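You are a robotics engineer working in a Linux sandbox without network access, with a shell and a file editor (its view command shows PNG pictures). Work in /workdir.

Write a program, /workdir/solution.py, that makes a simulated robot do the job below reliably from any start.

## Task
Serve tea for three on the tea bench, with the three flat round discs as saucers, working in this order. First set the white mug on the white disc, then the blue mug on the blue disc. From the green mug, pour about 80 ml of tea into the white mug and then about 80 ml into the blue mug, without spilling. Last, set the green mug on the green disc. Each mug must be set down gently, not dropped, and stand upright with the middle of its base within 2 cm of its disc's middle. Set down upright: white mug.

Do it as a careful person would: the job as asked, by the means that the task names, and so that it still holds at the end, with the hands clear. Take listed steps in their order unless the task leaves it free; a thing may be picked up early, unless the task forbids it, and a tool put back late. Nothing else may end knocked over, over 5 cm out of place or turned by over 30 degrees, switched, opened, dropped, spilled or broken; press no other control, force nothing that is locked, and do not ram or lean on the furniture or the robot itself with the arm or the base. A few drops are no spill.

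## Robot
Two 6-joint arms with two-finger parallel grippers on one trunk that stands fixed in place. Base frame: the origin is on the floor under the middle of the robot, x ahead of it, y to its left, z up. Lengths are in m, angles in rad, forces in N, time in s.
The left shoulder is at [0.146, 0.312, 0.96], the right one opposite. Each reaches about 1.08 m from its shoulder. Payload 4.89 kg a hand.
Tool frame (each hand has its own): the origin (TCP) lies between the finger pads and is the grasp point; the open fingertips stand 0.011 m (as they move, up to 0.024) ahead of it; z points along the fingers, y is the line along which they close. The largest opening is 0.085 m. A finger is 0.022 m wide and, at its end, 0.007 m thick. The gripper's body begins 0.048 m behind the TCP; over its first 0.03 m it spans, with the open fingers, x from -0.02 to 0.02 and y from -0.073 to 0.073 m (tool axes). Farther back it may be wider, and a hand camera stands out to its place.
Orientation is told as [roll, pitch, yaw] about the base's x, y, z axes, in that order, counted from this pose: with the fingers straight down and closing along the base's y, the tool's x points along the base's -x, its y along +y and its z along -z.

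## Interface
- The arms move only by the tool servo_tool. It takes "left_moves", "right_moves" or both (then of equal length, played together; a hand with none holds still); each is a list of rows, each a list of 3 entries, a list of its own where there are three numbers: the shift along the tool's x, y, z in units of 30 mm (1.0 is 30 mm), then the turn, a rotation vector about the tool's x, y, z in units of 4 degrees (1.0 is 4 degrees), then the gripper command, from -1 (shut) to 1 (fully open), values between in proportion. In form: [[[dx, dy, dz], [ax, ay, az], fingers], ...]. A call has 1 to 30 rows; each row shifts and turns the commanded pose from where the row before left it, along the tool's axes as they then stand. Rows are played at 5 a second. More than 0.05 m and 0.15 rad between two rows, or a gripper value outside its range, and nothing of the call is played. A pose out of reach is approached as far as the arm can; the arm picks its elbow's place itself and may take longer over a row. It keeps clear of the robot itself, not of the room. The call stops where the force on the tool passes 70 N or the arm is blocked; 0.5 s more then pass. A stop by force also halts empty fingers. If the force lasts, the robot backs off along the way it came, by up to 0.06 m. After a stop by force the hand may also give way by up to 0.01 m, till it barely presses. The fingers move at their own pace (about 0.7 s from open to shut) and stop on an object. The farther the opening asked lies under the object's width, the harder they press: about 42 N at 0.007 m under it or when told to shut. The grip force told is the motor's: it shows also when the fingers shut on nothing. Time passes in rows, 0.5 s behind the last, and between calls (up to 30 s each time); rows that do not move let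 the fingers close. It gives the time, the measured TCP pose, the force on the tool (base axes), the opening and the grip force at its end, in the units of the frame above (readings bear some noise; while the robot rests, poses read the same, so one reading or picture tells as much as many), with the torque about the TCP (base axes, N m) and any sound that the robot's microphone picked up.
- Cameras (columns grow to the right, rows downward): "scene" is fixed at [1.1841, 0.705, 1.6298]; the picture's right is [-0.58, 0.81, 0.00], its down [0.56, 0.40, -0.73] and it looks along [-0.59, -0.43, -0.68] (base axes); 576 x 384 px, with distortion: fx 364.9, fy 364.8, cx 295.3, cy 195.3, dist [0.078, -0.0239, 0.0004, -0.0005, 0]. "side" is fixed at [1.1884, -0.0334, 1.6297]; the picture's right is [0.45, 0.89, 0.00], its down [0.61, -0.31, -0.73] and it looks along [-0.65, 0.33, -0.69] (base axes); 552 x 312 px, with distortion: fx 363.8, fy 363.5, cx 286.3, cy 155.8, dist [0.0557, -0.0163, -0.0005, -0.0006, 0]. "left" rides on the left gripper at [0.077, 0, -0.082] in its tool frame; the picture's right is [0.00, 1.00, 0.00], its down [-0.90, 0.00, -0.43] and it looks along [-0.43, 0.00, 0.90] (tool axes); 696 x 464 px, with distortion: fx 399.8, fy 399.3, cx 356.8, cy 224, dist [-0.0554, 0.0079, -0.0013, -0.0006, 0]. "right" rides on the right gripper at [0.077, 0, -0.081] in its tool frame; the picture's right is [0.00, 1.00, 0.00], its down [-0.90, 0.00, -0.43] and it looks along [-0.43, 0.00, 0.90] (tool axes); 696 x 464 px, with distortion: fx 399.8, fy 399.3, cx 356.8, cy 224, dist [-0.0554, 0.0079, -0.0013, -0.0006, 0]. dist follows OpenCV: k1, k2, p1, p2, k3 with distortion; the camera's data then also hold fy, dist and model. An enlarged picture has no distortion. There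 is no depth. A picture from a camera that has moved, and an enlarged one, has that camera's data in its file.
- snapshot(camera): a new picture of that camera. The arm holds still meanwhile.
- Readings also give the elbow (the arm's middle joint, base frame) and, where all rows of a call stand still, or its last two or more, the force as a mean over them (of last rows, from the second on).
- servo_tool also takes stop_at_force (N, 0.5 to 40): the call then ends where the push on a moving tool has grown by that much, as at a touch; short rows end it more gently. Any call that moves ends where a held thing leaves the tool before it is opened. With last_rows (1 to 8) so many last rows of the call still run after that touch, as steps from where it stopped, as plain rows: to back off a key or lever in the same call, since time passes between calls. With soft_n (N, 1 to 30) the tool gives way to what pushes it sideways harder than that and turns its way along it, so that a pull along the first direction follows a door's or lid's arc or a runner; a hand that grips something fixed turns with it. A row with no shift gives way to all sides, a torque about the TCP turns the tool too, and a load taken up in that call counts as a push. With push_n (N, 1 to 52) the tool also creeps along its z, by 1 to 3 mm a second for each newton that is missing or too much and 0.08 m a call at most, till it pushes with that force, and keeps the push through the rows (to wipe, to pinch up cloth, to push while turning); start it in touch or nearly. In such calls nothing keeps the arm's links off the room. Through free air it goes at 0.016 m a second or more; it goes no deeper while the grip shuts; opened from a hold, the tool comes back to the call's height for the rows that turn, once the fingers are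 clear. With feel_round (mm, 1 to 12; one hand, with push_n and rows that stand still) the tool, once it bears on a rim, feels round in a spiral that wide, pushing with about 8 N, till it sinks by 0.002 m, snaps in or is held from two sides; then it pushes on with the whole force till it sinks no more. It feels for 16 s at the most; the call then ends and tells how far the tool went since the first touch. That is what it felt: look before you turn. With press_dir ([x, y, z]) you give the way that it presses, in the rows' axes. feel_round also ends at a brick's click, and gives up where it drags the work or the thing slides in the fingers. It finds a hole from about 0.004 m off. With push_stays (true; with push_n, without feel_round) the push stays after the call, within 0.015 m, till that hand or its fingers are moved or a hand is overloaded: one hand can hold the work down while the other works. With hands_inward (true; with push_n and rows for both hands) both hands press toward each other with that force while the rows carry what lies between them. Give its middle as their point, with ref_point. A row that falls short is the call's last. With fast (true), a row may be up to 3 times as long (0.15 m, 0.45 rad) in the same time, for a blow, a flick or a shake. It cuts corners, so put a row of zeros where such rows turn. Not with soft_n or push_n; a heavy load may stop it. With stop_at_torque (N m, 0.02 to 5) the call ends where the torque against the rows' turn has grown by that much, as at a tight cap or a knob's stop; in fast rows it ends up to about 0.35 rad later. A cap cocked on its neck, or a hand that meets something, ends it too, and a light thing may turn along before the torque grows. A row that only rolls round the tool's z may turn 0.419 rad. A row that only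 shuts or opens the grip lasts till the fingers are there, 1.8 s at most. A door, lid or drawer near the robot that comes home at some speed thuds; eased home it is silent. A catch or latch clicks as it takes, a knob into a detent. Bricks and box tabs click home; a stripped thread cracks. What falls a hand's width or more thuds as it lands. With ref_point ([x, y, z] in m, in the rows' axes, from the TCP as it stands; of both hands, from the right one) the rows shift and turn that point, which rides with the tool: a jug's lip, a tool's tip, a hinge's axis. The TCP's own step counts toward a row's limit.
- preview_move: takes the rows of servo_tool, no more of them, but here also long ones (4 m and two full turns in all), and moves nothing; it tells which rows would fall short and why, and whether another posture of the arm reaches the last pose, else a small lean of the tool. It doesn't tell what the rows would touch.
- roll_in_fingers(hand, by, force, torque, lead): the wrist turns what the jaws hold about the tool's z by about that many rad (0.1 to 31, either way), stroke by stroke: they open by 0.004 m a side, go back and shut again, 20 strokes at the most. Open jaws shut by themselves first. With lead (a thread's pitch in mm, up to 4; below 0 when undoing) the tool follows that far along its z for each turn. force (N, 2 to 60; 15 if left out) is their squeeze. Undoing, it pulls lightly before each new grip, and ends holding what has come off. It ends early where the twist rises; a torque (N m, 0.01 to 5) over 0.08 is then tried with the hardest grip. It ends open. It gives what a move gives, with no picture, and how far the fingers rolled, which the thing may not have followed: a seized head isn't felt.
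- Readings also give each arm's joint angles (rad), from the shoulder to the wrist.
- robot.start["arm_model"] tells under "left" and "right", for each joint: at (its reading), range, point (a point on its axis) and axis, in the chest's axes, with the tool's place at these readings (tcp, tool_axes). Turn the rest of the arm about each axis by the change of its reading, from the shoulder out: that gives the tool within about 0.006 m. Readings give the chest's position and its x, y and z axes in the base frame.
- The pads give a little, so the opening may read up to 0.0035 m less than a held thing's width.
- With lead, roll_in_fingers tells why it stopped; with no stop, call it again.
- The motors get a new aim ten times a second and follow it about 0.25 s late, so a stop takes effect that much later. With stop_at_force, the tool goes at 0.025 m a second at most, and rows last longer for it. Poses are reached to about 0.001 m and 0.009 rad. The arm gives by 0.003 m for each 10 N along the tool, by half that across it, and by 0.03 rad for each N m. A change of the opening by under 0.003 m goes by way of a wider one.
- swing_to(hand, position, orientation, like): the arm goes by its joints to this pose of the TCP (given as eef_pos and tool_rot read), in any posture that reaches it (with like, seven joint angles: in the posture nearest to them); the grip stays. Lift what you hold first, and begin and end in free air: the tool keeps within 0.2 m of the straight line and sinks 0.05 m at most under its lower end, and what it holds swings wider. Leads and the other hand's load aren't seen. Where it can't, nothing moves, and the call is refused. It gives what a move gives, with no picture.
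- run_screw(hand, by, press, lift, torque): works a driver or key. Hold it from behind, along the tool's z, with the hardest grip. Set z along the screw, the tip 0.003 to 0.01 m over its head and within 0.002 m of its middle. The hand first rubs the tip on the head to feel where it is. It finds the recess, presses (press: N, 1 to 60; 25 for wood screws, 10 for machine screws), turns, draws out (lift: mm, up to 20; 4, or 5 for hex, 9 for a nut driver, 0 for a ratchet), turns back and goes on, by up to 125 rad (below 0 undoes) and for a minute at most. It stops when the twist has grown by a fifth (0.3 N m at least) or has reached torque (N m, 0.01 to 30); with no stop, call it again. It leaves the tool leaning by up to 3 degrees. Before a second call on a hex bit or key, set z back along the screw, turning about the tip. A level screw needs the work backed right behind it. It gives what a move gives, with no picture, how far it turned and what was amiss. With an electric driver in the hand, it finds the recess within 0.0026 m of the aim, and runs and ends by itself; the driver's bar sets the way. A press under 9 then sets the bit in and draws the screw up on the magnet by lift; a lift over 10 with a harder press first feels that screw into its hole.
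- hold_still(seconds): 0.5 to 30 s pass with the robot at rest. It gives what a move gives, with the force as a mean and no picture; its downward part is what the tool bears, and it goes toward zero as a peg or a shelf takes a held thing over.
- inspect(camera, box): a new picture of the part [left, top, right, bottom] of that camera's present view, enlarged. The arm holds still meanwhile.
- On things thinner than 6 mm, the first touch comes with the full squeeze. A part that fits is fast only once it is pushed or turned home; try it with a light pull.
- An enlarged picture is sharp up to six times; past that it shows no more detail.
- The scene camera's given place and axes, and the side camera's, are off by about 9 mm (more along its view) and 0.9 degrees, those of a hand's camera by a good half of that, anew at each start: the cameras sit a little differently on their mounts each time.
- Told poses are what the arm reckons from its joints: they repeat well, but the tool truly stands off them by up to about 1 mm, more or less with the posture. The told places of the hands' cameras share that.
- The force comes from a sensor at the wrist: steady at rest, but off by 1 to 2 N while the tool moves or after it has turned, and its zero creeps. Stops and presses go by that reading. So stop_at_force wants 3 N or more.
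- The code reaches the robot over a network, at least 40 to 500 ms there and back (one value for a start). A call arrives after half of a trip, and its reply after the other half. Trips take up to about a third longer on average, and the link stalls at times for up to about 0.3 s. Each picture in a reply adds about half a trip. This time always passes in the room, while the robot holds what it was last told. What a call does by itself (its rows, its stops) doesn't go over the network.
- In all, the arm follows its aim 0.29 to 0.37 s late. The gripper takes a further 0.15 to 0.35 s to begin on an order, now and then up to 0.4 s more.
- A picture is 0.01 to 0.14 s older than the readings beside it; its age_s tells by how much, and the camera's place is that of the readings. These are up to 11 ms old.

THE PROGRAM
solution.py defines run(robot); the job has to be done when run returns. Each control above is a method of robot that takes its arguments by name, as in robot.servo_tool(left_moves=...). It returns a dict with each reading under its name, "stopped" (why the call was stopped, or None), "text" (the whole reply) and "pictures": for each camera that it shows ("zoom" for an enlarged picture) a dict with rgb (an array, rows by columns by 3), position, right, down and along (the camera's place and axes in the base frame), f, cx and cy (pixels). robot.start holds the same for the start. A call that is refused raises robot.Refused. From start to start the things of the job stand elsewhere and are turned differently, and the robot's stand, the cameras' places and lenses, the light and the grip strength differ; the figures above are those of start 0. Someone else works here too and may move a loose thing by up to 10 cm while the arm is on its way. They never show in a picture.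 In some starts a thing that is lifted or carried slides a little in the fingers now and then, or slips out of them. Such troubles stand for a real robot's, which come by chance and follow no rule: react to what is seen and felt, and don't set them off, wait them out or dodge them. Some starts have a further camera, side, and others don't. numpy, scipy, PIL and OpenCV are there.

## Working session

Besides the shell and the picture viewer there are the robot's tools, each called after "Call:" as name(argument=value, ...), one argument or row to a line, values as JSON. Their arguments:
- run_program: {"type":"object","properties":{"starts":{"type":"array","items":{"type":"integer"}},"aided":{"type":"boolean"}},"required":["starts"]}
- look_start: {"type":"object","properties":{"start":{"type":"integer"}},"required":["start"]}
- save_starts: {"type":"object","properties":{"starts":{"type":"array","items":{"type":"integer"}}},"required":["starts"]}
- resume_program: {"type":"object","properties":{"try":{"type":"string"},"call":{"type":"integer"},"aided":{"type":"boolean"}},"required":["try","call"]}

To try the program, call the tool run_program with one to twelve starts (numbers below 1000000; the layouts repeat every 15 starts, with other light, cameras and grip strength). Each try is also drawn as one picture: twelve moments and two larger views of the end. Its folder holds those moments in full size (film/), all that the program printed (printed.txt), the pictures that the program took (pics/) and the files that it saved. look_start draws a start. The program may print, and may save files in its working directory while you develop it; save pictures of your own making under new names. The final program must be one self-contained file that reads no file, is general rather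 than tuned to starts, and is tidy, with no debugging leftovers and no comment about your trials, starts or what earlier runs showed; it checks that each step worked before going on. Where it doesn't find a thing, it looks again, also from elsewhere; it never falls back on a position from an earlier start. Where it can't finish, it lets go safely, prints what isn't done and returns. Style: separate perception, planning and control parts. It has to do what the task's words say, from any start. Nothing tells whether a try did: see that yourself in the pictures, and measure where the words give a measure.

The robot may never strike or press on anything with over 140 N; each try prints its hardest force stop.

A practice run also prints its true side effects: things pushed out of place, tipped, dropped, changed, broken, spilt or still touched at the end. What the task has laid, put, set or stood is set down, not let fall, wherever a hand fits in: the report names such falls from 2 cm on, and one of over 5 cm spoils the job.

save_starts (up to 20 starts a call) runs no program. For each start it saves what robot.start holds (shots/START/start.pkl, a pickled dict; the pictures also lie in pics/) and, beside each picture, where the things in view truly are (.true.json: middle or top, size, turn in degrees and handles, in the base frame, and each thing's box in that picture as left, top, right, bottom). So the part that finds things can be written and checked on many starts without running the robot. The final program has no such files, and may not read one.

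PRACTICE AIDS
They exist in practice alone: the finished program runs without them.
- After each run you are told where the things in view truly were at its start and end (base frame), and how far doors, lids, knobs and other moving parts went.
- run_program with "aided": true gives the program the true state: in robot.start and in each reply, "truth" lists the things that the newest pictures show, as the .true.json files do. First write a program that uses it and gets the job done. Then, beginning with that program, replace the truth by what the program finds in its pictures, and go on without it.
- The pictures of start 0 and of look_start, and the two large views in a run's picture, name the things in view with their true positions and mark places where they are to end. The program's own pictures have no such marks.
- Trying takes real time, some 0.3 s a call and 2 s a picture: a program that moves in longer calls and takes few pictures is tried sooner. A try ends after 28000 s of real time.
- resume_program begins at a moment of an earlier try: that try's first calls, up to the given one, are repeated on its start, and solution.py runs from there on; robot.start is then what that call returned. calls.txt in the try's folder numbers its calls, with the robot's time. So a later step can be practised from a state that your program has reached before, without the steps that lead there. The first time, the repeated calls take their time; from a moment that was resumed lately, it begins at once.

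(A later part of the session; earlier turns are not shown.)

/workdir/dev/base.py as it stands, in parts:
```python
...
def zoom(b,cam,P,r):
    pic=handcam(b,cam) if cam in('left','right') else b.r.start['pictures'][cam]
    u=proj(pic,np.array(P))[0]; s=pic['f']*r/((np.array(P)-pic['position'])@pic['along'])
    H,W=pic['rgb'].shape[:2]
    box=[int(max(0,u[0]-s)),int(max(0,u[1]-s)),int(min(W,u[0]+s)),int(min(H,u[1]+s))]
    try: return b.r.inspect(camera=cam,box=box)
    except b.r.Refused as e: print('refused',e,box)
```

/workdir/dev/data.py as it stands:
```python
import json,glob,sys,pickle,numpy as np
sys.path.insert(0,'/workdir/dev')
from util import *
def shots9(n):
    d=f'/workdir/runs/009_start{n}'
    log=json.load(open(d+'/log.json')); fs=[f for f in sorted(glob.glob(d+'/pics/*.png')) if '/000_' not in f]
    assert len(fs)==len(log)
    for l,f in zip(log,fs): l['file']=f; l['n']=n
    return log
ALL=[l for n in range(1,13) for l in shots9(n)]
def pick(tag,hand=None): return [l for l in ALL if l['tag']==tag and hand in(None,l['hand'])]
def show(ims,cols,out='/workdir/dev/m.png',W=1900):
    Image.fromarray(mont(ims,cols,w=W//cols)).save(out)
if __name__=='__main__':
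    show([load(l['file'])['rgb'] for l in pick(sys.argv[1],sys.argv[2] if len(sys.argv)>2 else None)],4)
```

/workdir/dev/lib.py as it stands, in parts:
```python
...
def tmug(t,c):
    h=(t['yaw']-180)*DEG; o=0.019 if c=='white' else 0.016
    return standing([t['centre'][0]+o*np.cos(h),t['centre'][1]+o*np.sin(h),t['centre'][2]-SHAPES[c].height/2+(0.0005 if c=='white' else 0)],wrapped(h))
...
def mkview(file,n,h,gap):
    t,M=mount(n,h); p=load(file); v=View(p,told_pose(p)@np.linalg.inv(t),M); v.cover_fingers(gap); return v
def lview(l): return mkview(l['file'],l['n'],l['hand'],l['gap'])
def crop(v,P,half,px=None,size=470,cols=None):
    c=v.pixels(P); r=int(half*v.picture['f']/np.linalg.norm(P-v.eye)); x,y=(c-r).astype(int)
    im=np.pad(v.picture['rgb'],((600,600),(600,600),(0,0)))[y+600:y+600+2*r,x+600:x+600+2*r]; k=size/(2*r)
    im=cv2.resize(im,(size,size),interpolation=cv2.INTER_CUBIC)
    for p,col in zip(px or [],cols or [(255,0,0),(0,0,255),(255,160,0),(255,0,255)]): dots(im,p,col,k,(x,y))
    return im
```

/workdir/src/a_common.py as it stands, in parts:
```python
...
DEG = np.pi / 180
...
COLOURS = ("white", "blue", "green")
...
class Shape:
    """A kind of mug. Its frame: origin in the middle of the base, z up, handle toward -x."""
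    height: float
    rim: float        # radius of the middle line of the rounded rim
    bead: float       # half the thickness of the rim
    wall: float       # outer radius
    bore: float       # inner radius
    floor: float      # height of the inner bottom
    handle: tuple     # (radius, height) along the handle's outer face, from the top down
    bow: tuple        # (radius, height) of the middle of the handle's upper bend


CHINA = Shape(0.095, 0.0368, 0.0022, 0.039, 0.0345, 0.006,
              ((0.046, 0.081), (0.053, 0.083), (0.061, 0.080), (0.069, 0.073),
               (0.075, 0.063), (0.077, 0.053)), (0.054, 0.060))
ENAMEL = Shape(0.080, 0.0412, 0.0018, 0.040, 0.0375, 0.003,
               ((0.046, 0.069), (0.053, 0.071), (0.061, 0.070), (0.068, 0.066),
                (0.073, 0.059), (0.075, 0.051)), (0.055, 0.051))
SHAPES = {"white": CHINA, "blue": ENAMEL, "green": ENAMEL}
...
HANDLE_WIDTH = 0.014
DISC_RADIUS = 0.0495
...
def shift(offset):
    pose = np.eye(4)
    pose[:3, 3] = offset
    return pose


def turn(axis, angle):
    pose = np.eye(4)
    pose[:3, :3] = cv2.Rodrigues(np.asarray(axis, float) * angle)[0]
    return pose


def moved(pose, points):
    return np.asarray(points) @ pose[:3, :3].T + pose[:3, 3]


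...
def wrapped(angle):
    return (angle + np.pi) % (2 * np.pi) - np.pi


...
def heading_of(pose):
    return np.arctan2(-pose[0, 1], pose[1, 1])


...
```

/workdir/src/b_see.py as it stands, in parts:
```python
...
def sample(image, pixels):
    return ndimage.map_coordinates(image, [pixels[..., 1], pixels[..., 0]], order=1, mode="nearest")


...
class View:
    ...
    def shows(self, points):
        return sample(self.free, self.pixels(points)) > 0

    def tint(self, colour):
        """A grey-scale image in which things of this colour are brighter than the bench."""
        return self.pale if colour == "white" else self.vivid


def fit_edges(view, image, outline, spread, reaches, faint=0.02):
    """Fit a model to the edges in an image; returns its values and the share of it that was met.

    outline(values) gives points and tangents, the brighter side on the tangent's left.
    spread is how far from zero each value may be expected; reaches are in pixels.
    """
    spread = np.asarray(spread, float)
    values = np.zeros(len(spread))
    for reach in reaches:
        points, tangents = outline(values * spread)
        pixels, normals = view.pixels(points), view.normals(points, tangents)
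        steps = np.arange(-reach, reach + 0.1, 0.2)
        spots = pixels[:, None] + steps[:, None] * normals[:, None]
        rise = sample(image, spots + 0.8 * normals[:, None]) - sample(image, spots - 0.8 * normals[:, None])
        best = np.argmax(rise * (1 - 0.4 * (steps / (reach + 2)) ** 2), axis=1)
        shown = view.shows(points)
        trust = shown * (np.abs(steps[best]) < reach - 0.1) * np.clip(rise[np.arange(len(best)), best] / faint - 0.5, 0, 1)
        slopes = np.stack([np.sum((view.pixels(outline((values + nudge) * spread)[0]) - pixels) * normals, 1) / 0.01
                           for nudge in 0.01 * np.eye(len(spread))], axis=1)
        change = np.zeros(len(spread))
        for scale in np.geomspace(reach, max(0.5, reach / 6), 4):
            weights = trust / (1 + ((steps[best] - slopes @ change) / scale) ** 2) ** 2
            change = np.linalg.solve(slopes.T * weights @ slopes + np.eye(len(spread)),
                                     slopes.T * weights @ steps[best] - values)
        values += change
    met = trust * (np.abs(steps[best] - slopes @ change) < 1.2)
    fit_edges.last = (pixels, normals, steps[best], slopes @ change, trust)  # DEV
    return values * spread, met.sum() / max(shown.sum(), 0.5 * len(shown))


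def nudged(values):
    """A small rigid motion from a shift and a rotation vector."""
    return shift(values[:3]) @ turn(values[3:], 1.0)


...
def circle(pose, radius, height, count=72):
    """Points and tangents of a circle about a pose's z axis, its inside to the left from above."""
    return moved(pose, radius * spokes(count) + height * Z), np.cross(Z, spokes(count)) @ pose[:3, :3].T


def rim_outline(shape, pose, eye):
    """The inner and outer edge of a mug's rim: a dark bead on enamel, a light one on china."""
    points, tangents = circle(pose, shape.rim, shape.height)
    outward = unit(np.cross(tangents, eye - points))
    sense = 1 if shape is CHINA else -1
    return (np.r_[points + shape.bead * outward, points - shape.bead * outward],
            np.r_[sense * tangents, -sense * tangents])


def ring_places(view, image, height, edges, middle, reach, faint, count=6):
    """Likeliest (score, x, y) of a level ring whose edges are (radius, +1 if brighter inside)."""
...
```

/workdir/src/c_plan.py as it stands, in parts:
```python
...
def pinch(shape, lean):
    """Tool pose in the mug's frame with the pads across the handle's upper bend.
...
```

View /workdir/dev/m.png

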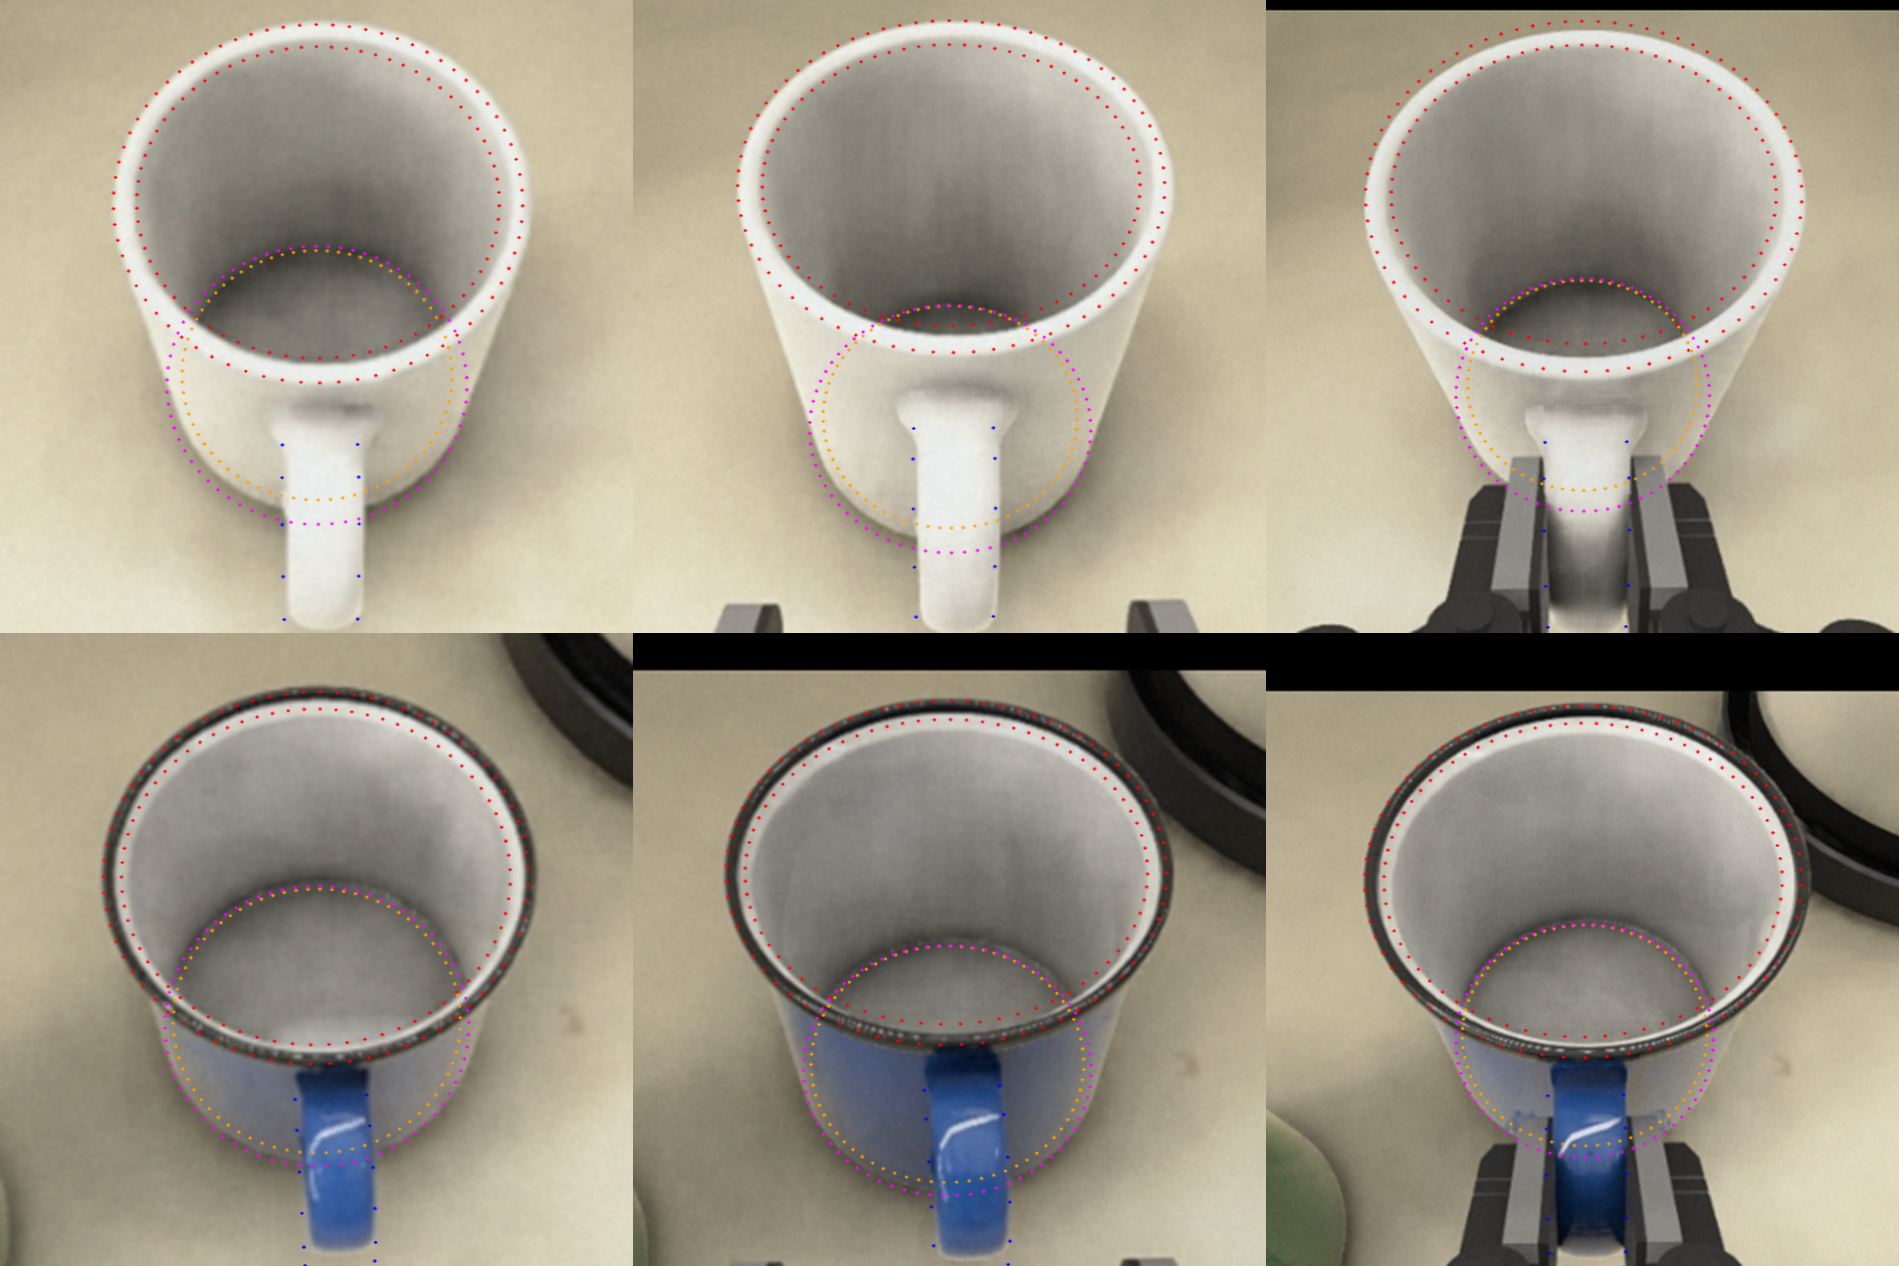

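```bash
cd /workdir && python - <<'EOF'
s=open('src/a_common.py').read()
s=s.replace('''    bead: float       # half the thickness of the rim
''','''    bead: float       # half the thickness of the rim
    shine: int        # 1 where the rim is lighter than its surroundings, -1 where darker
''')
s=s.replace("0.095, 0.0368, 0.0022, ","0.095, 0.0375, 0.0017, 1, ").replace("0.080, 0.0412, 0.0018, ","0.080, 0.0424, 0.0013, -1, ")
open('src/a_common.py','w').write(s)
s=open('src/b_see.py').read()
s=s.replace("circle(pose, shape.rim, shape.height)","circle(pose, shape.rim, shape.height - shape.bead)").replace("    sense = 1 if shape is CHINA else -1\n","").replace("np.r_[sense * tangents, -sense * tangents]","shape.shine * np.r_[tangents, -tangents]")
open('src/b_see.py','w').write(s)
EOF
cd dev; cat > t1.py <<'EOF'
from lib import *
from dataclasses import replace
for c in('white','blue'):
  for tag in('look','pre','after'):
    out=[];prof=[];o2=[]
    for l in pick(tag+' '+c):
        v=lview(l); T=tmug(l['truth'][c+' mug'],c); sh=SHAPES[c]; im=v.pale if c=='white' else v.grey
        x,met=fit_edges(v,im,lambda x:rim_outline(replace(sh,rim=sh.rim+x[2],bead=sh.bead+x[3]),shift([x[0],x[1],0])@T,v.eye),[.01]*3+[.002],(5,3,2,2))
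        out.append(np.r_[x*1000,met]); px,n,o,f,tr=fit_edges.last; prof.append(np.where(tr>.5,o-f,np.nan))
        x,met=fit_edges(v,im,lambda x:rim_outline(sh,shift(x)@T,v.eye),[.01]*3,(5,3,2,2)); o2.append(np.r_[x*1000,met])
    out=np.array(out); print(c,tag,out.mean(0),out.std(0),out[:,-1].min(),'| free z',np.mean(o2,0),np.std(o2,0))
    print(np.nanmedian(prof,0)[::4].reshape(2,-1))
EOF
python -W ignore t1.py
```

```text
white look [-0.83 -0.13  0.63  0.12  0.98] [1.72 1.02 0.16 0.09 0.01] 0.9377826054890951 | free z [-2.8  -0.14  3.23  0.97] [1.22 1.03 1.06 0.03]
[[ 0.4   0.39  0.21  0.21 -0.   -0.4  -1.2  -0.2  -0.38 -0.18  0.2   0.2  -0.8  -0.18 -0.2  -0.01 -0.19  0.2 ]
 [ 0.18  0.18 -0.18 -0.18 -0.    0.19  0.19 -0.    0.01 -0.19 -0.01 -0.4  -0.21 -0.01 -0.    0.17  0.2   0.2 ]]
white pre [-0.53 -0.09  0.74 -0.03  0.96] [1.87 0.89 0.28 0.06 0.02] 0.930562867058648 | free z [-3.04 -0.22  2.59  0.96] [1.05 1.02 0.96 0.03]
[[ 0.62  0.7   0.81  0.41 -0.14 -0.64 -0.82 -0.76 -0.4  -0.15  0.02  0.21 -0.   -0.38 -0.39 -0.19  0.2   0.52]
 [ 0.41  0.2   0.19 -0.21 -0.18 -0.04 -0.04  0.17 -0.   -0.   -0.2  -0.44 -0.8  -0.42  0.03  0.19  0.4   0.41]]
white after [-0.81  0.27  0.7  -0.05  0.98] [1.99 1.08 0.28 0.08 0.02] 0.9109618928697374 | free z [-3.09  0.33  2.39  0.96] [1.23 1.07 0.9  0.05]
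[[ 0.41  0.69  0.62  0.4  -0.03 -0.72 -1.4  -0.78 -0.37 -0.   -0.01 -0.02  0.16 -0.12 -0.4  -0.32  0.09  0.31]
 [ 0.5   0.4   0.18 -0.19 -0.24 -0.21 -0.21  0.09  0.09  0.2  -0.02 -0.21 -0.62 -0.35 -0.    0.21  0.4   0.6 ]]
blue look [-0.7  -0.02  0.49 -0.03  0.94] [1.5  1.25 0.19 0.05 0.05] 0.833441522386339 | free z [-2.09  0.01  2.47  0.94] [1.06 1.22 0.94 0.06]
[[-0.01  0.1   0.2   0.1  -0.   -0.2  -0.21  0.02  0.01  0.02 -0.1  -0.19 -0.2  -0.01  0.   -0.2   0.21  0.2 ]
 [ 0.    0.    0.19  0.18  0.01 -0.01 -0.19  0.01 -0.09  0.01 -0.   -0.01 -0.01 -0.19 -0.    0.19  0.2  -0.  ]]
blue pre [-0.74 -0.05  0.51  0.03  0.94] [1.69 1.22 0.28 0.04 0.04] 0.8737133344014486 | free z [-2.18 -0.01  1.55  0.94] [1.03 1.18 0.88 0.04]
[[ 0.4   0.31  0.39  0.03 -0.18 -0.39 -0.4   0.61  0.83  0.22  0.2  -0.19 -0.22 -0.32 -0.19 -0.21  0.42  0.43]
 [-0.01 -0.    0.18  0.2   0.21 -0.22 -0.26 -0.25  0.17  0.48 -0.02 -0.01 -0.55 -0.41  0.19  0.09  0.1  -0.  ]]
blue after [-0.63  0.26  0.58  0.07  0.95] [1.46 1.14 0.23 0.05 0.04] 0.8472222222222222 | free z [-2.22  0.42  1.68  0.94] [0.95 1.05 0.69 0.04]
[[ 0.19  0.21  0.22  0.18 -0.2  -0.49 -0.43  0.18  0.6  -0.21  0.38 -0.19 -0.41 -0.23 -0.1  -0.19  0.4   0.39]
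 [ 0.01  0.01  0.1   0.2   0.31 -0.2  -0.4  -0.2   0.39  0.21  0.   -0.19 -0.21 -0.39  0.02  0.18  0.19 -0.01]]
```

```bash
cd /workdir && sed -i 's/0.095, 0.0375, 0.0017, 1, /0.095, 0.0382, 0.0017, 1, /; s/0.080, 0.0424, 0.0013, -1, /0.080, 0.0429, 0.0013, -1, /' src/a_common.py && cat >> src/b_see.py <<'EOF'


def colour_at(view, points):
    """The name of the colour that most of these points show, or None."""
    pixels = view.pixels(points)[view.shows(points)]
    if len(pixels) < len(points) / 3:
        return None
    rgb = view.rgb[pixels[:, 1].astype(int), pixels[:, 0].astype(int)]
    hue, saturation, value = cv2.cvtColor(rgb[None] / 255, cv2.COLOR_RGB2HSV)[0].T
    shares = {"white": np.mean((saturation < 0.2) & (value > 0.4)),
              "blue": np.mean((saturation > 0.22) & (hue > 178) & (hue < 255)),
              "green": np.mean((saturation > 0.22) & (hue > 80) & (hue < 170))}
    colour = max(shares, key=shares.get)
    return colour if shares[colour] > 0.5 else None


def find_disc(view, colour, near, reach):
    """Middle of a bare disc's top within reach of near, or None."""
    image = view.tint(colour)
    for _, x, y in ring_places(view, image, near[2], [(DISC_RADIUS, 1)], near, reach, 0.006):
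        rough = np.array([x, y, near[2]])
        values, met = fit_edges(view, image, lambda values: circle(shift(rough + values), DISC_RADIUS, 0),
                                [0.01] * 3, (4, 2, 2), faint=0.012)
        face = np.concatenate([circle(shift(rough + values), radius, 0, 24)[0] for radius in (0.012, 0.026, 0.04)])
        shades = sample(view.grey, view.pixels(face))[view.shows(face)]
        DBG.append((colour + ' disc', rough + values, _, met, colour_at(view, face), np.ptp(np.percentile(shades, [20, 80])) if len(shades) else 9))  # DEV
        if met > 0.55 and colour_at(view, face) == colour and np.ptp(np.percentile(shades, [20, 80])) < 0.08:
            return rough + values
    return None


def handle_points(shape, poses, aside):
    """Points down the handle's outer face, this far to its side, for each of the mug's poses."""
    radius, height = ndimage.zoom(np.array(shape.handle[:-1]), (3, 1), order=1).T
    points = np.stack([-radius, np.full_like(radius, aside), height], axis=1)
    return np.array([moved(pose, points) for pose in poses])


def find_handle(view, colour, pose):
    """The mug's pose turned about its axis to where its handle shows, and how clearly it does."""
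    shape, image = SHAPES[colour], view.tint(colour)
    poses = [pose @ turn(Z, angle) for angle in np.arange(0, 360, 0.5) * DEG]
    steps = []
    for side in (-1, 1):
        inner, outer = (handle_points(shape, poses, side * (HANDLE_WIDTH / 2 + d)) for d in (-0.002, 0.002))
        step = sample(image, view.pixels(inner)) - sample(image, view.pixels(outer))
        steps.append(np.mean(step / (np.abs(step) + 0.06) * view.shows(outer), axis=1))
    score = ndimage.gaussian_filter1d(np.min(steps, axis=0) + np.mean(steps, axis=0), 1.5, mode="wrap") / 2
    peaks = np.flatnonzero(score == ndimage.maximum_filter1d(score, 21, mode="wrap"))
    for peak in sorted(peaks, key=score.__getitem__, reverse=True)[:4]:
        if colour_at(view, handle_points(shape, [poses[peak]], 0)[0]) == colour:
            return poses[peak], score[peak]
    return pose, 0.0


def find_mug(view, colour, near, reach):
    """Pose of a mug that stands upright within reach of near, or None."""
    shape = SHAPES[colour]
    edges = [(shape.rim + side * 0.0018, side * shape.shine) for side in (-1, 1)]
    for _, x, y in ring_places(view, view.pale, near[2] + shape.height - shape.bead, edges, near, reach, 0.012):
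        rough = np.array([x, y, near[2]])
        values, met = fit_edges(view, view.pale, lambda values: rim_outline(shape, shift(rough + values), view.eye),
                                [0.01] * 3, (5, 3, 2, 2))
        pose, clearness = find_handle(view, colour, shift(rough + values))
        DBG.append((colour + ' mug', rough + values, _, met, clearness, heading_of(pose)))  # DEV
        if met > 0.65 and clearness > 0.15:
            return pose
    return None
EOF
sed -i 's/^exec(/DBG=[]\nexec(/' dev/lib.py
cd dev; cat > t3.py <<'EOF'
from lib import *
import time
rows=[]
tags=sys.argv[1].split(',')
for l in ALL:
    if l['tag'].split()[0] not in tags: continue
    v=lview(l)
    for c in COLOURS:
        for kind in('disc','mug'):
            t=l['truth'][c+' '+kind]; DBG.clear(); t0=time.time()
            if kind=='disc':
                T=shift(np.array(t['centre'])+0.003*Z); vis=v.shows(circle(T,.05,0)[0]).mean()
            else:
                T=tmug(t,c); vis=v.shows(circle(T,SHAPES[c].rim,SHAPES[c].height)[0]).mean()
            mid=v.eye+v.pose[:3,2]*(v.eye[2]-.8)/-v.pose[2,2]; reach=(0.3,0.5) if l['tag']=='survey' else 0.25
            r=find_disc(v,c,np.r_[mid[:2],.806],reach) if kind=='disc' else find_mug(v,c,np.r_[mid[:2],.803],reach)
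            if r is not None and kind=='disc': r=shift(r)
            for d in DBG: rows.append((l['file'],l['tag'],np.linalg.norm((d[1]-T[:3,3])[:2])<0.02,vis,T)+d)
            e=None if r is None else np.r_[(r-T)[:3,3]*1000,wrapped(heading_of(r)-heading_of(T))/DEG]
            if (e is None and vis>0.7) or (e is not None and (np.abs(e[:3]).max()>10 or abs(e[3])>5)): print(l['file'][18:],l['tag'],c,kind,'vis %.2f'%vis,e,[tuple(round(float(x),2) if not isinstance(x,(str,type(None))) else x for x in d[2:]) for d in (DBG[-1:] if e is not None else [d for d in DBG if np.linalg.norm((d[1]-T[:3,3])[:2])<0.02])])
print('time',time.time()-t0)
pickle.dump(rows,open('rows.pkl','wb'))
for k in [c+' '+k for c in COLOURS for k in('disc','mug')]:
  for tag in tags:
    R=[r for r in rows if r[5]==k and r[2] and r[3]>0.8 and r[1].split()[0]==tag]
    if not R: continue
    E=np.array([(r[6]-r[4][:3,3])*1000 for r in R]); print(k,tag,len(R),E.mean(0),E.std(0),'ring',np.percentile([r[7] for r in R],[0,10,50]),'met',np.percentile([r[8] for r in R],[0,10,50]),
      *(('ptp',np.percentile([r[10] for r in R],[50,90,100])) if 'disc' in k else ('clear',np.percentile([r[9] for r in R],[0,10,50]),'hd',np.percentile([abs(wrapped(r[10]-heading_of(r[4])))/DEG for r in R],[50,100]))))
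EOF
time python -W ignore t3.py survey
```

```text
start1/pics/008_right.png survey green mug vis 0.47 [ -8.09 -14.63   4.5   29.5 ] [(0.55, 0.92, 0.27, 0.51)]
start3/pics/004_left.png survey white mug vis 0.00 [-221.87  257.55   -0.24  148.  ] [(0.52, 0.87, 0.17, 2.58)]
start4/pics/008_right.png survey white mug vis 1.00 None [(0.61, 0.6, 0.64, -0.03)]
start4/pics/008_right.png survey blue mug vis 0.75 None []
start7/pics/008_right.png survey white mug vis 0.82 [ 177.42  284.65   -1.76 -120.5 ] [(0.52, 0.79, 0.22, -2.1)]
start12/pics/004_left.png survey white mug vis 0.00 [-38.79 340.01   1.51 176.5 ] [(0.59, 0.87, 0.22, 3.08)]
time 0.08864593505859375
white disc survey 12 [ 0.42  0.82 -0.12] [1.3  2.32 3.52] ring [0.55 0.87 0.93] met [0.66 1.   1.  ] ptp [0.   0.01 0.01]
white mug survey 15 [ 0.84  0.42 -0.83] [1.72 2.   1.98] ring [0.61 0.8  0.85] met [0.6  0.95 0.99] clear [0.06 0.63 0.76] hd [  0.5 152.5]
blue disc survey 12 [0.7  0.71 1.31] [1.27 1.46 1.25] ring [0.96 0.96 0.96] met [1. 1. 1.] ptp [0.01 0.02 0.02]
blue mug survey 22 [-3.94 -0.2   4.07] [1.69 2.91 2.17] ring [0.56 0.57 0.75] met [0.82 0.85 0.95] clear [0.55 0.6  0.73] hd [0.5 1. ]
green disc survey 12 [ 0.7  -0.27 -2.83] [1.39 0.82 1.27] ring [0.94 0.95 0.95] met [1. 1. 1.] ptp [0.02 0.03 0.04]
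green mug survey 14 [-3.66 -0.79  4.37] [1.54 1.34 2.27] ring [0.46 0.48 0.57] met [0.75 0.77 0.89] clear [0.45 0.48 0.57] hd [0.5 3. ]
real	0m10.926s
user	0m10.708s
sys	0m0.579s
```

```bash
cd /workdir && python - <<'EOF'
s=open('src/b_see.py').read()
s=s.replace("0.5 * len(shown))","0.8 * len(shown))")
s=s.replace('''def find_mug(''','''def has_dark_rim(view, pose, shape):
    """Whether a dark line runs round the mouth, as on the enamel mugs."""
    rings = [circle(pose, shape.rim + extra, shape.height - shape.bead)[0] for extra in np.linspace(0, 0.009, 10)]
    shades = sample(view.grey, view.pixels(rings))[:, view.shows(rings[-1])]
    return shades.size > 0 and np.median(shades[-1] - shades.min(axis=0)) > 0.09


def find_mug(''')
s=s.replace('''        pose, clearness = find_handle(view, colour, shift(rough + values))
''','''        if met < 0.55 or has_dark_rim(view, shift(rough + values), shape) != (shape.shine < 0):
            DBG.append((colour + ' mug', rough + values, _, met, -1, 0))  # DEV
            continue
        pose, clearness = find_handle(view, colour, shift(rough + values))
''').replace("if met > 0.65 and clearness > 0.15:","if clearness > 0.3:")
open('src/b_see.py','w').write(s)
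EOF
cd dev; time python -W ignore t3.py survey,look,pre,after,trouble
```

```text
start1/pics/029_left.png after white white disc vis 1.00 None [(0.42, 0.57, 'white', 0.33)]
start1/pics/050_left.png after blue blue disc vis 1.00 None [(0.5, 0.53, 'blue', 0.23)]
start2/pics/028_left.png after white white disc vis 1.00 None [(0.4, 0.57, 'white', 0.45)]
start2/pics/033_left.png look blue green mug vis 0.74 None [(0.89, 0.9, 0.0, -0.0)]
start2/pics/048_left.png after blue blue disc vis 1.00 None [(0.56, 0.56, 'blue', 0.34)]
start3/pics/025_right.png after white white disc vis 1.00 None [(0.37, 0.54, 'white', 0.32)]
start3/pics/046_left.png after blue blue disc vis 1.00 None [(0.56, 0.54, None, 0.26)]
start4/pics/008_right.png survey blue mug vis 0.75 None []
start4/pics/036_left.png after white white disc vis 1.00 None [(0.43, 0.58, 'white', 0.32)]
start4/pics/057_left.png after blue blue disc vis 1.00 None [(0.61, 0.57, None, 0.18)]
start5/pics/029_left.png after white white disc vis 1.00 None [(0.36, 0.6, 'white', 0.43)]
start5/pics/050_left.png after blue blue disc vis 1.00 None [(0.5, 0.55, None, 0.25)]
start6/pics/026_right.png after white white disc vis 1.00 None [(0.36, 0.55, 'white', 0.4)]
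start6/pics/029_right.png look blue white disc vis 0.82 None [(0.54, 0.53, 'white', 0.07)]
start6/pics/044_right.png after blue blue disc vis 1.00 None [(0.54, 0.53, None, 0.26)]
start7/pics/008_right.png survey white mug vis 0.82 None [(0.81, 0.98, 0.06, -2.66)]
start7/pics/026_right.png after white white disc vis 1.00 None [(0.43, 0.6, 'white', 0.31)]
start7/pics/046_left.png after blue blue disc vis 1.00 None [(0.52, 0.56, None, 0.26)]
start8/pics/028_left.png after white white disc vis 1.00 None [(0.4, 0.59, 'white', 0.35)]
start8/pics/049_left.png after blue white disc vis 1.00 None [(0.57, 0.64, 'white', 0.13)]
start8/pics/049_left.png after blue blue disc vis 1.00 None [(0.56, 0.52, 'blue', 0.37)]
start9/pics/026_right.png after white white disc vis 1.00 None [(0.43, 0.55, 'white', 0.33)]
start9/pics/046_left.png after blue blue disc vis 1.00 None [(0.62, 0.53, None, 0.22)]
start10/pics/029_left.png after white white disc vis 1.00 None [(0.37, 0.59, 'white', 0.45)]
start10/pics/051_right.png after blue blue disc vis 1.00 None [(0.54, 0.54, None, 0.22)]
start11/pics/029_left.png after white white disc vis 1.00 None [(0.4, 0.57, 'white', 0.39)]
start11/pics/051_right.png after blue white disc vis 1.00 None [(0.55, 0.63, 'white', 0.12)]
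start11/pics/051_right.png after blue blue disc vis 1.00 None [(0.54, 0.52, 'white', 0.31)]
start12/pics/029_left.png after white white disc vis 1.00 None [(0.4, 0.57, 'white', 0.34)]
start12/pics/051_right.png after blue blue disc vis 1.00 None [(0.54, 0.54, 'white', 0.25)]
time 0.06036972999572754
white disc survey 12 [ 0.42  0.82 -0.12] [1.3  2.32 3.52] ring [0.55 0.87 0.93] met [0.66 1.   1.  ] ptp [0.   0.01 0.01]
white disc look 1 [-1.38  2.92  0.64] [0. 0. 0.] ring [0.54 0.54 0.54] met [0.53 0.53 0.53] ptp [0.07 0.07 0.07]
white disc after 14 [-0.97  0.18 -0.37] [1.33 1.07 0.94] ring [0.36 0.37 0.4 ] met [0.54 0.55 0.57] ptp [0.34 0.44 0.45]
white mug survey 15 [ 0.84  0.42 -0.83] [1.72 2.   1.98] ring [0.61 0.8  0.85] met [0.6  0.95 0.99] clear [0.06 0.63 0.76] hd [  0.5 152.5]
white mug look 13 [-0.56 -0.15 -0.57] [1.27 1.04 1.04] ring [0.77 0.84 0.89] met [0.85 0.92 0.98] clear [0.75 0.78 0.8 ] hd [0.  0.5]
white mug pre 12 [-0.74 -0.1   0.16] [1.11 0.94 0.98] ring [0.8  0.82 0.89] met [0.91 0.91 0.97] clear [0.76 0.79 0.8 ] hd [0.  0.5]
white mug after 12 [-0.82  0.29  0.04] [1.26 1.08 0.9 ] ring [0.54 0.56 0.73] met [0.8  0.91 0.98] clear [0.72 0.72 0.75] hd [0.25 1.  ]
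blue disc survey 12 [0.7  0.71 1.31] [1.27 1.46 1.25] ring [0.96 0.96 0.96] met [1. 1. 1.] ptp [0.01 0.02 0.02]
blue disc pre 1 [-1.61  1.09 -1.21] [0. 0. 0.] ring [0.97 0.97 0.97] met [0.99 0.99 0.99] ptp [0.02 0.02 0.02]
blue disc after 15 [-0.6  -0.21 -0.73] [1.22 1.26 0.71] ring [0.5  0.51 0.56] met [0.52 0.52 0.54] ptp [0.25 0.33 0.37]
blue mug survey 22 [-3.94 -0.2   4.07] [1.69 2.91 2.17] ring [0.56 0.57 0.75] met [0.82 0.85 0.95] clear [0.55 0.6  0.73] hd [0.5 1. ]
blue mug look 14 [-0.98 -0.31 -0.03] [1.19 1.35 1.04] ring [0.61 0.67 0.81] met [0.85 0.88 0.98] clear [0.76 0.79 0.83] hd [0.  0.5]
blue mug pre 12 [-0.81 -0.06  0.02] [1.04 1.22 0.85] ring [0.55 0.59 0.73] met [0.87 0.88 0.94] clear [0.8  0.81 0.82] hd [0. 1.]
blue mug after 12 [-0.81  0.26  0.11] [0.95 1.11 0.68] ring [0.54 0.61 0.73] met [0.84 0.87 0.95] clear [0.39 0.43 0.55] hd [0.5 1. ]
green disc survey 12 [ 0.7  -0.27 -2.83] [1.39 0.82 1.27] ring [0.94 0.95 0.95] met [1. 1. 1.] ptp [0.02 0.03 0.04]
green disc after 2 [-0.12 -1.82 -0.06] [0.21 0.06 0.11] ring [0.96 0.96 0.96] met [1. 1. 1.] ptp [0.02 0.02 0.02]
green mug survey 14 [-3.66 -0.79  4.37] [1.54 1.34 2.27] ring [0.46 0.48 0.57] met [0.75 0.77 0.89] clear [0.45 0.48 0.57] hd [0.5 3. ]
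green mug look 3 [-0.85  0.25  1.41] [0.09 1.29 1.07] ring [0.61 0.61 0.62] met [0.85 0.85 0.85] clear [0.67 0.68 0.71] hd [1. 1.]
real	0m29.498s
user	0m29.214s
sys	0m0.907s
```

```bash
cd /workdir && cat >> src/b_see.py <<'EOF'


def find_held(view, shape, grip):
    """Pose of the mug in the fingers, which may have slid and swung between the pads; or None."""
    def placed(motion):
        return view.tool @ motion @ np.linalg.inv(grip)

    swings = np.array([turn(Y, angle) for angle in np.arange(-45, 20, 1.5) * DEG])
    slides = np.array([shift([x, 0, z]) for x, z in product(np.arange(-0.02, 0.021, 0.002), repeat=2)])
    motions = (slides[:, None] @ swings).reshape(-1, 4, 4)
    rim = np.c_[circle(np.eye(4), shape.rim, shape.height - shape.bead, 48)[0], np.ones(48)]
    ridge = shape.shine * (cv2.GaussianBlur(view.pale, (0, 0), 2) - cv2.GaussianBlur(view.pale, (0, 0), 8))
    ridge *= view.free / (np.abs(ridge) + 0.08)
    scores = sample(ridge, view.pixels(rim @ placed(motions)[:, :3].transpose(0, 2, 1))).mean(axis=1)
    rough = motions[np.argmax(scores)]
    values, met = fit_edges(view, view.pale, lambda values: rim_outline(shape, placed(nudged(values) @ rough), view.eye),
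                            [0.005, 0.001, 0.005, 0.01, 0.1, 0.01], (6, 4, 2, 2))
    DBG.append((scores.max(), met))  # DEV
    return placed(nudged(values) @ rough) if met > 0.5 else None
EOF
cd dev; cat > t4.py <<'EOF'
from lib import *
import time
for c in('white','blue'):
    out=[]
    for l in pick('held '+c)+pick('hover '+c):
        v=lview(l); sh=SHAPES[c]; lean=np.arccos(-v.tool[2,2]); t0=time.time()
        P=find_held(v,sh,pinch(sh,lean)); T=tmug(l['truth'][c+' mug'],c)
        cen=moved(P,[-0.0185 if c=='white' else -0.0155,0,sh.height/2])
        out.append(np.r_[(cen-l['truth'][c+' mug']['centre'])*1000,-np.arcsin(P[2,0])/DEG,np.arcsin(P[2,1])/DEG,l['truth'][c+' mug']['tilt'],DBG[-1]])
    print(c,time.time()-t0,'\n',np.mean(out,0),'\n',np.std(out,0),'\n',np.min(out,0))
ims=[]
for f,n in(('008_start0/pics/008_left',0),('008_start0/pics/025_left',0),('007_start0/pics/058_left',0),('008_start15/pics/008_left',15),('008_start15/pics/025_left',15),('007_start0/pics/021_left',0)):
    v=mkview('/workdir/runs/'+f,n,'left',0.013); P=find_held(v,ENAMEL,pinch(ENAMEL,50*DEG)); print(f,-np.arcsin(P[2,0])/DEG,DBG[-1])
    ims.append(crop(v,moved(P,[0,0,0.075]),0.047,[v.pixels(rim_outline(ENAMEL,P,v.eye)[0])],size=630))
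show(ims,3)
EOF
python -W ignore t4.py
```

```text
white 0.08084440231323242 
 [-0.81 -0.09  0.39  0.28 -0.54  0.08  0.65  0.94] 
 [1.23 1.11 0.85 0.3  0.16 0.28 0.05 0.04] 
 [-3.47 -1.98 -0.97 -0.19 -0.8   0.    0.52  0.85]
blue 0.07533979415893555 
 [-0.33  0.07 -0.    0.05 -0.05  0.    0.75  0.96] 
 [1.11 1.19 0.79 0.28 0.2  0.   0.02 0.04] 
 [-2.39 -1.52 -2.14 -0.46 -0.48  0.    0.69  0.85]
008_start0/pics/008_left 0.22555519285858988 (np.float32(0.7291052), np.float64(0.9696116977267795))
008_start0/pics/025_left 0.533622502186011 (np.float32(0.72691184), np.float64(0.9534961912367079))
007_start0/pics/058_left 0.7470139042206578 (np.float32(0.7568013), np.float64(0.9926470588235294))
008_start15/pics/008_left -0.00597890464567029 (np.float32(0.7497657), np.float64(1.0))
008_start15/pics/025_left 0.22102934832566623 (np.float32(0.75241375), np.float64(0.9861111111111112))
007_start0/pics/021_left 28.80312637835763 (np.float32(0.74539274), np.float64(1.0))
```

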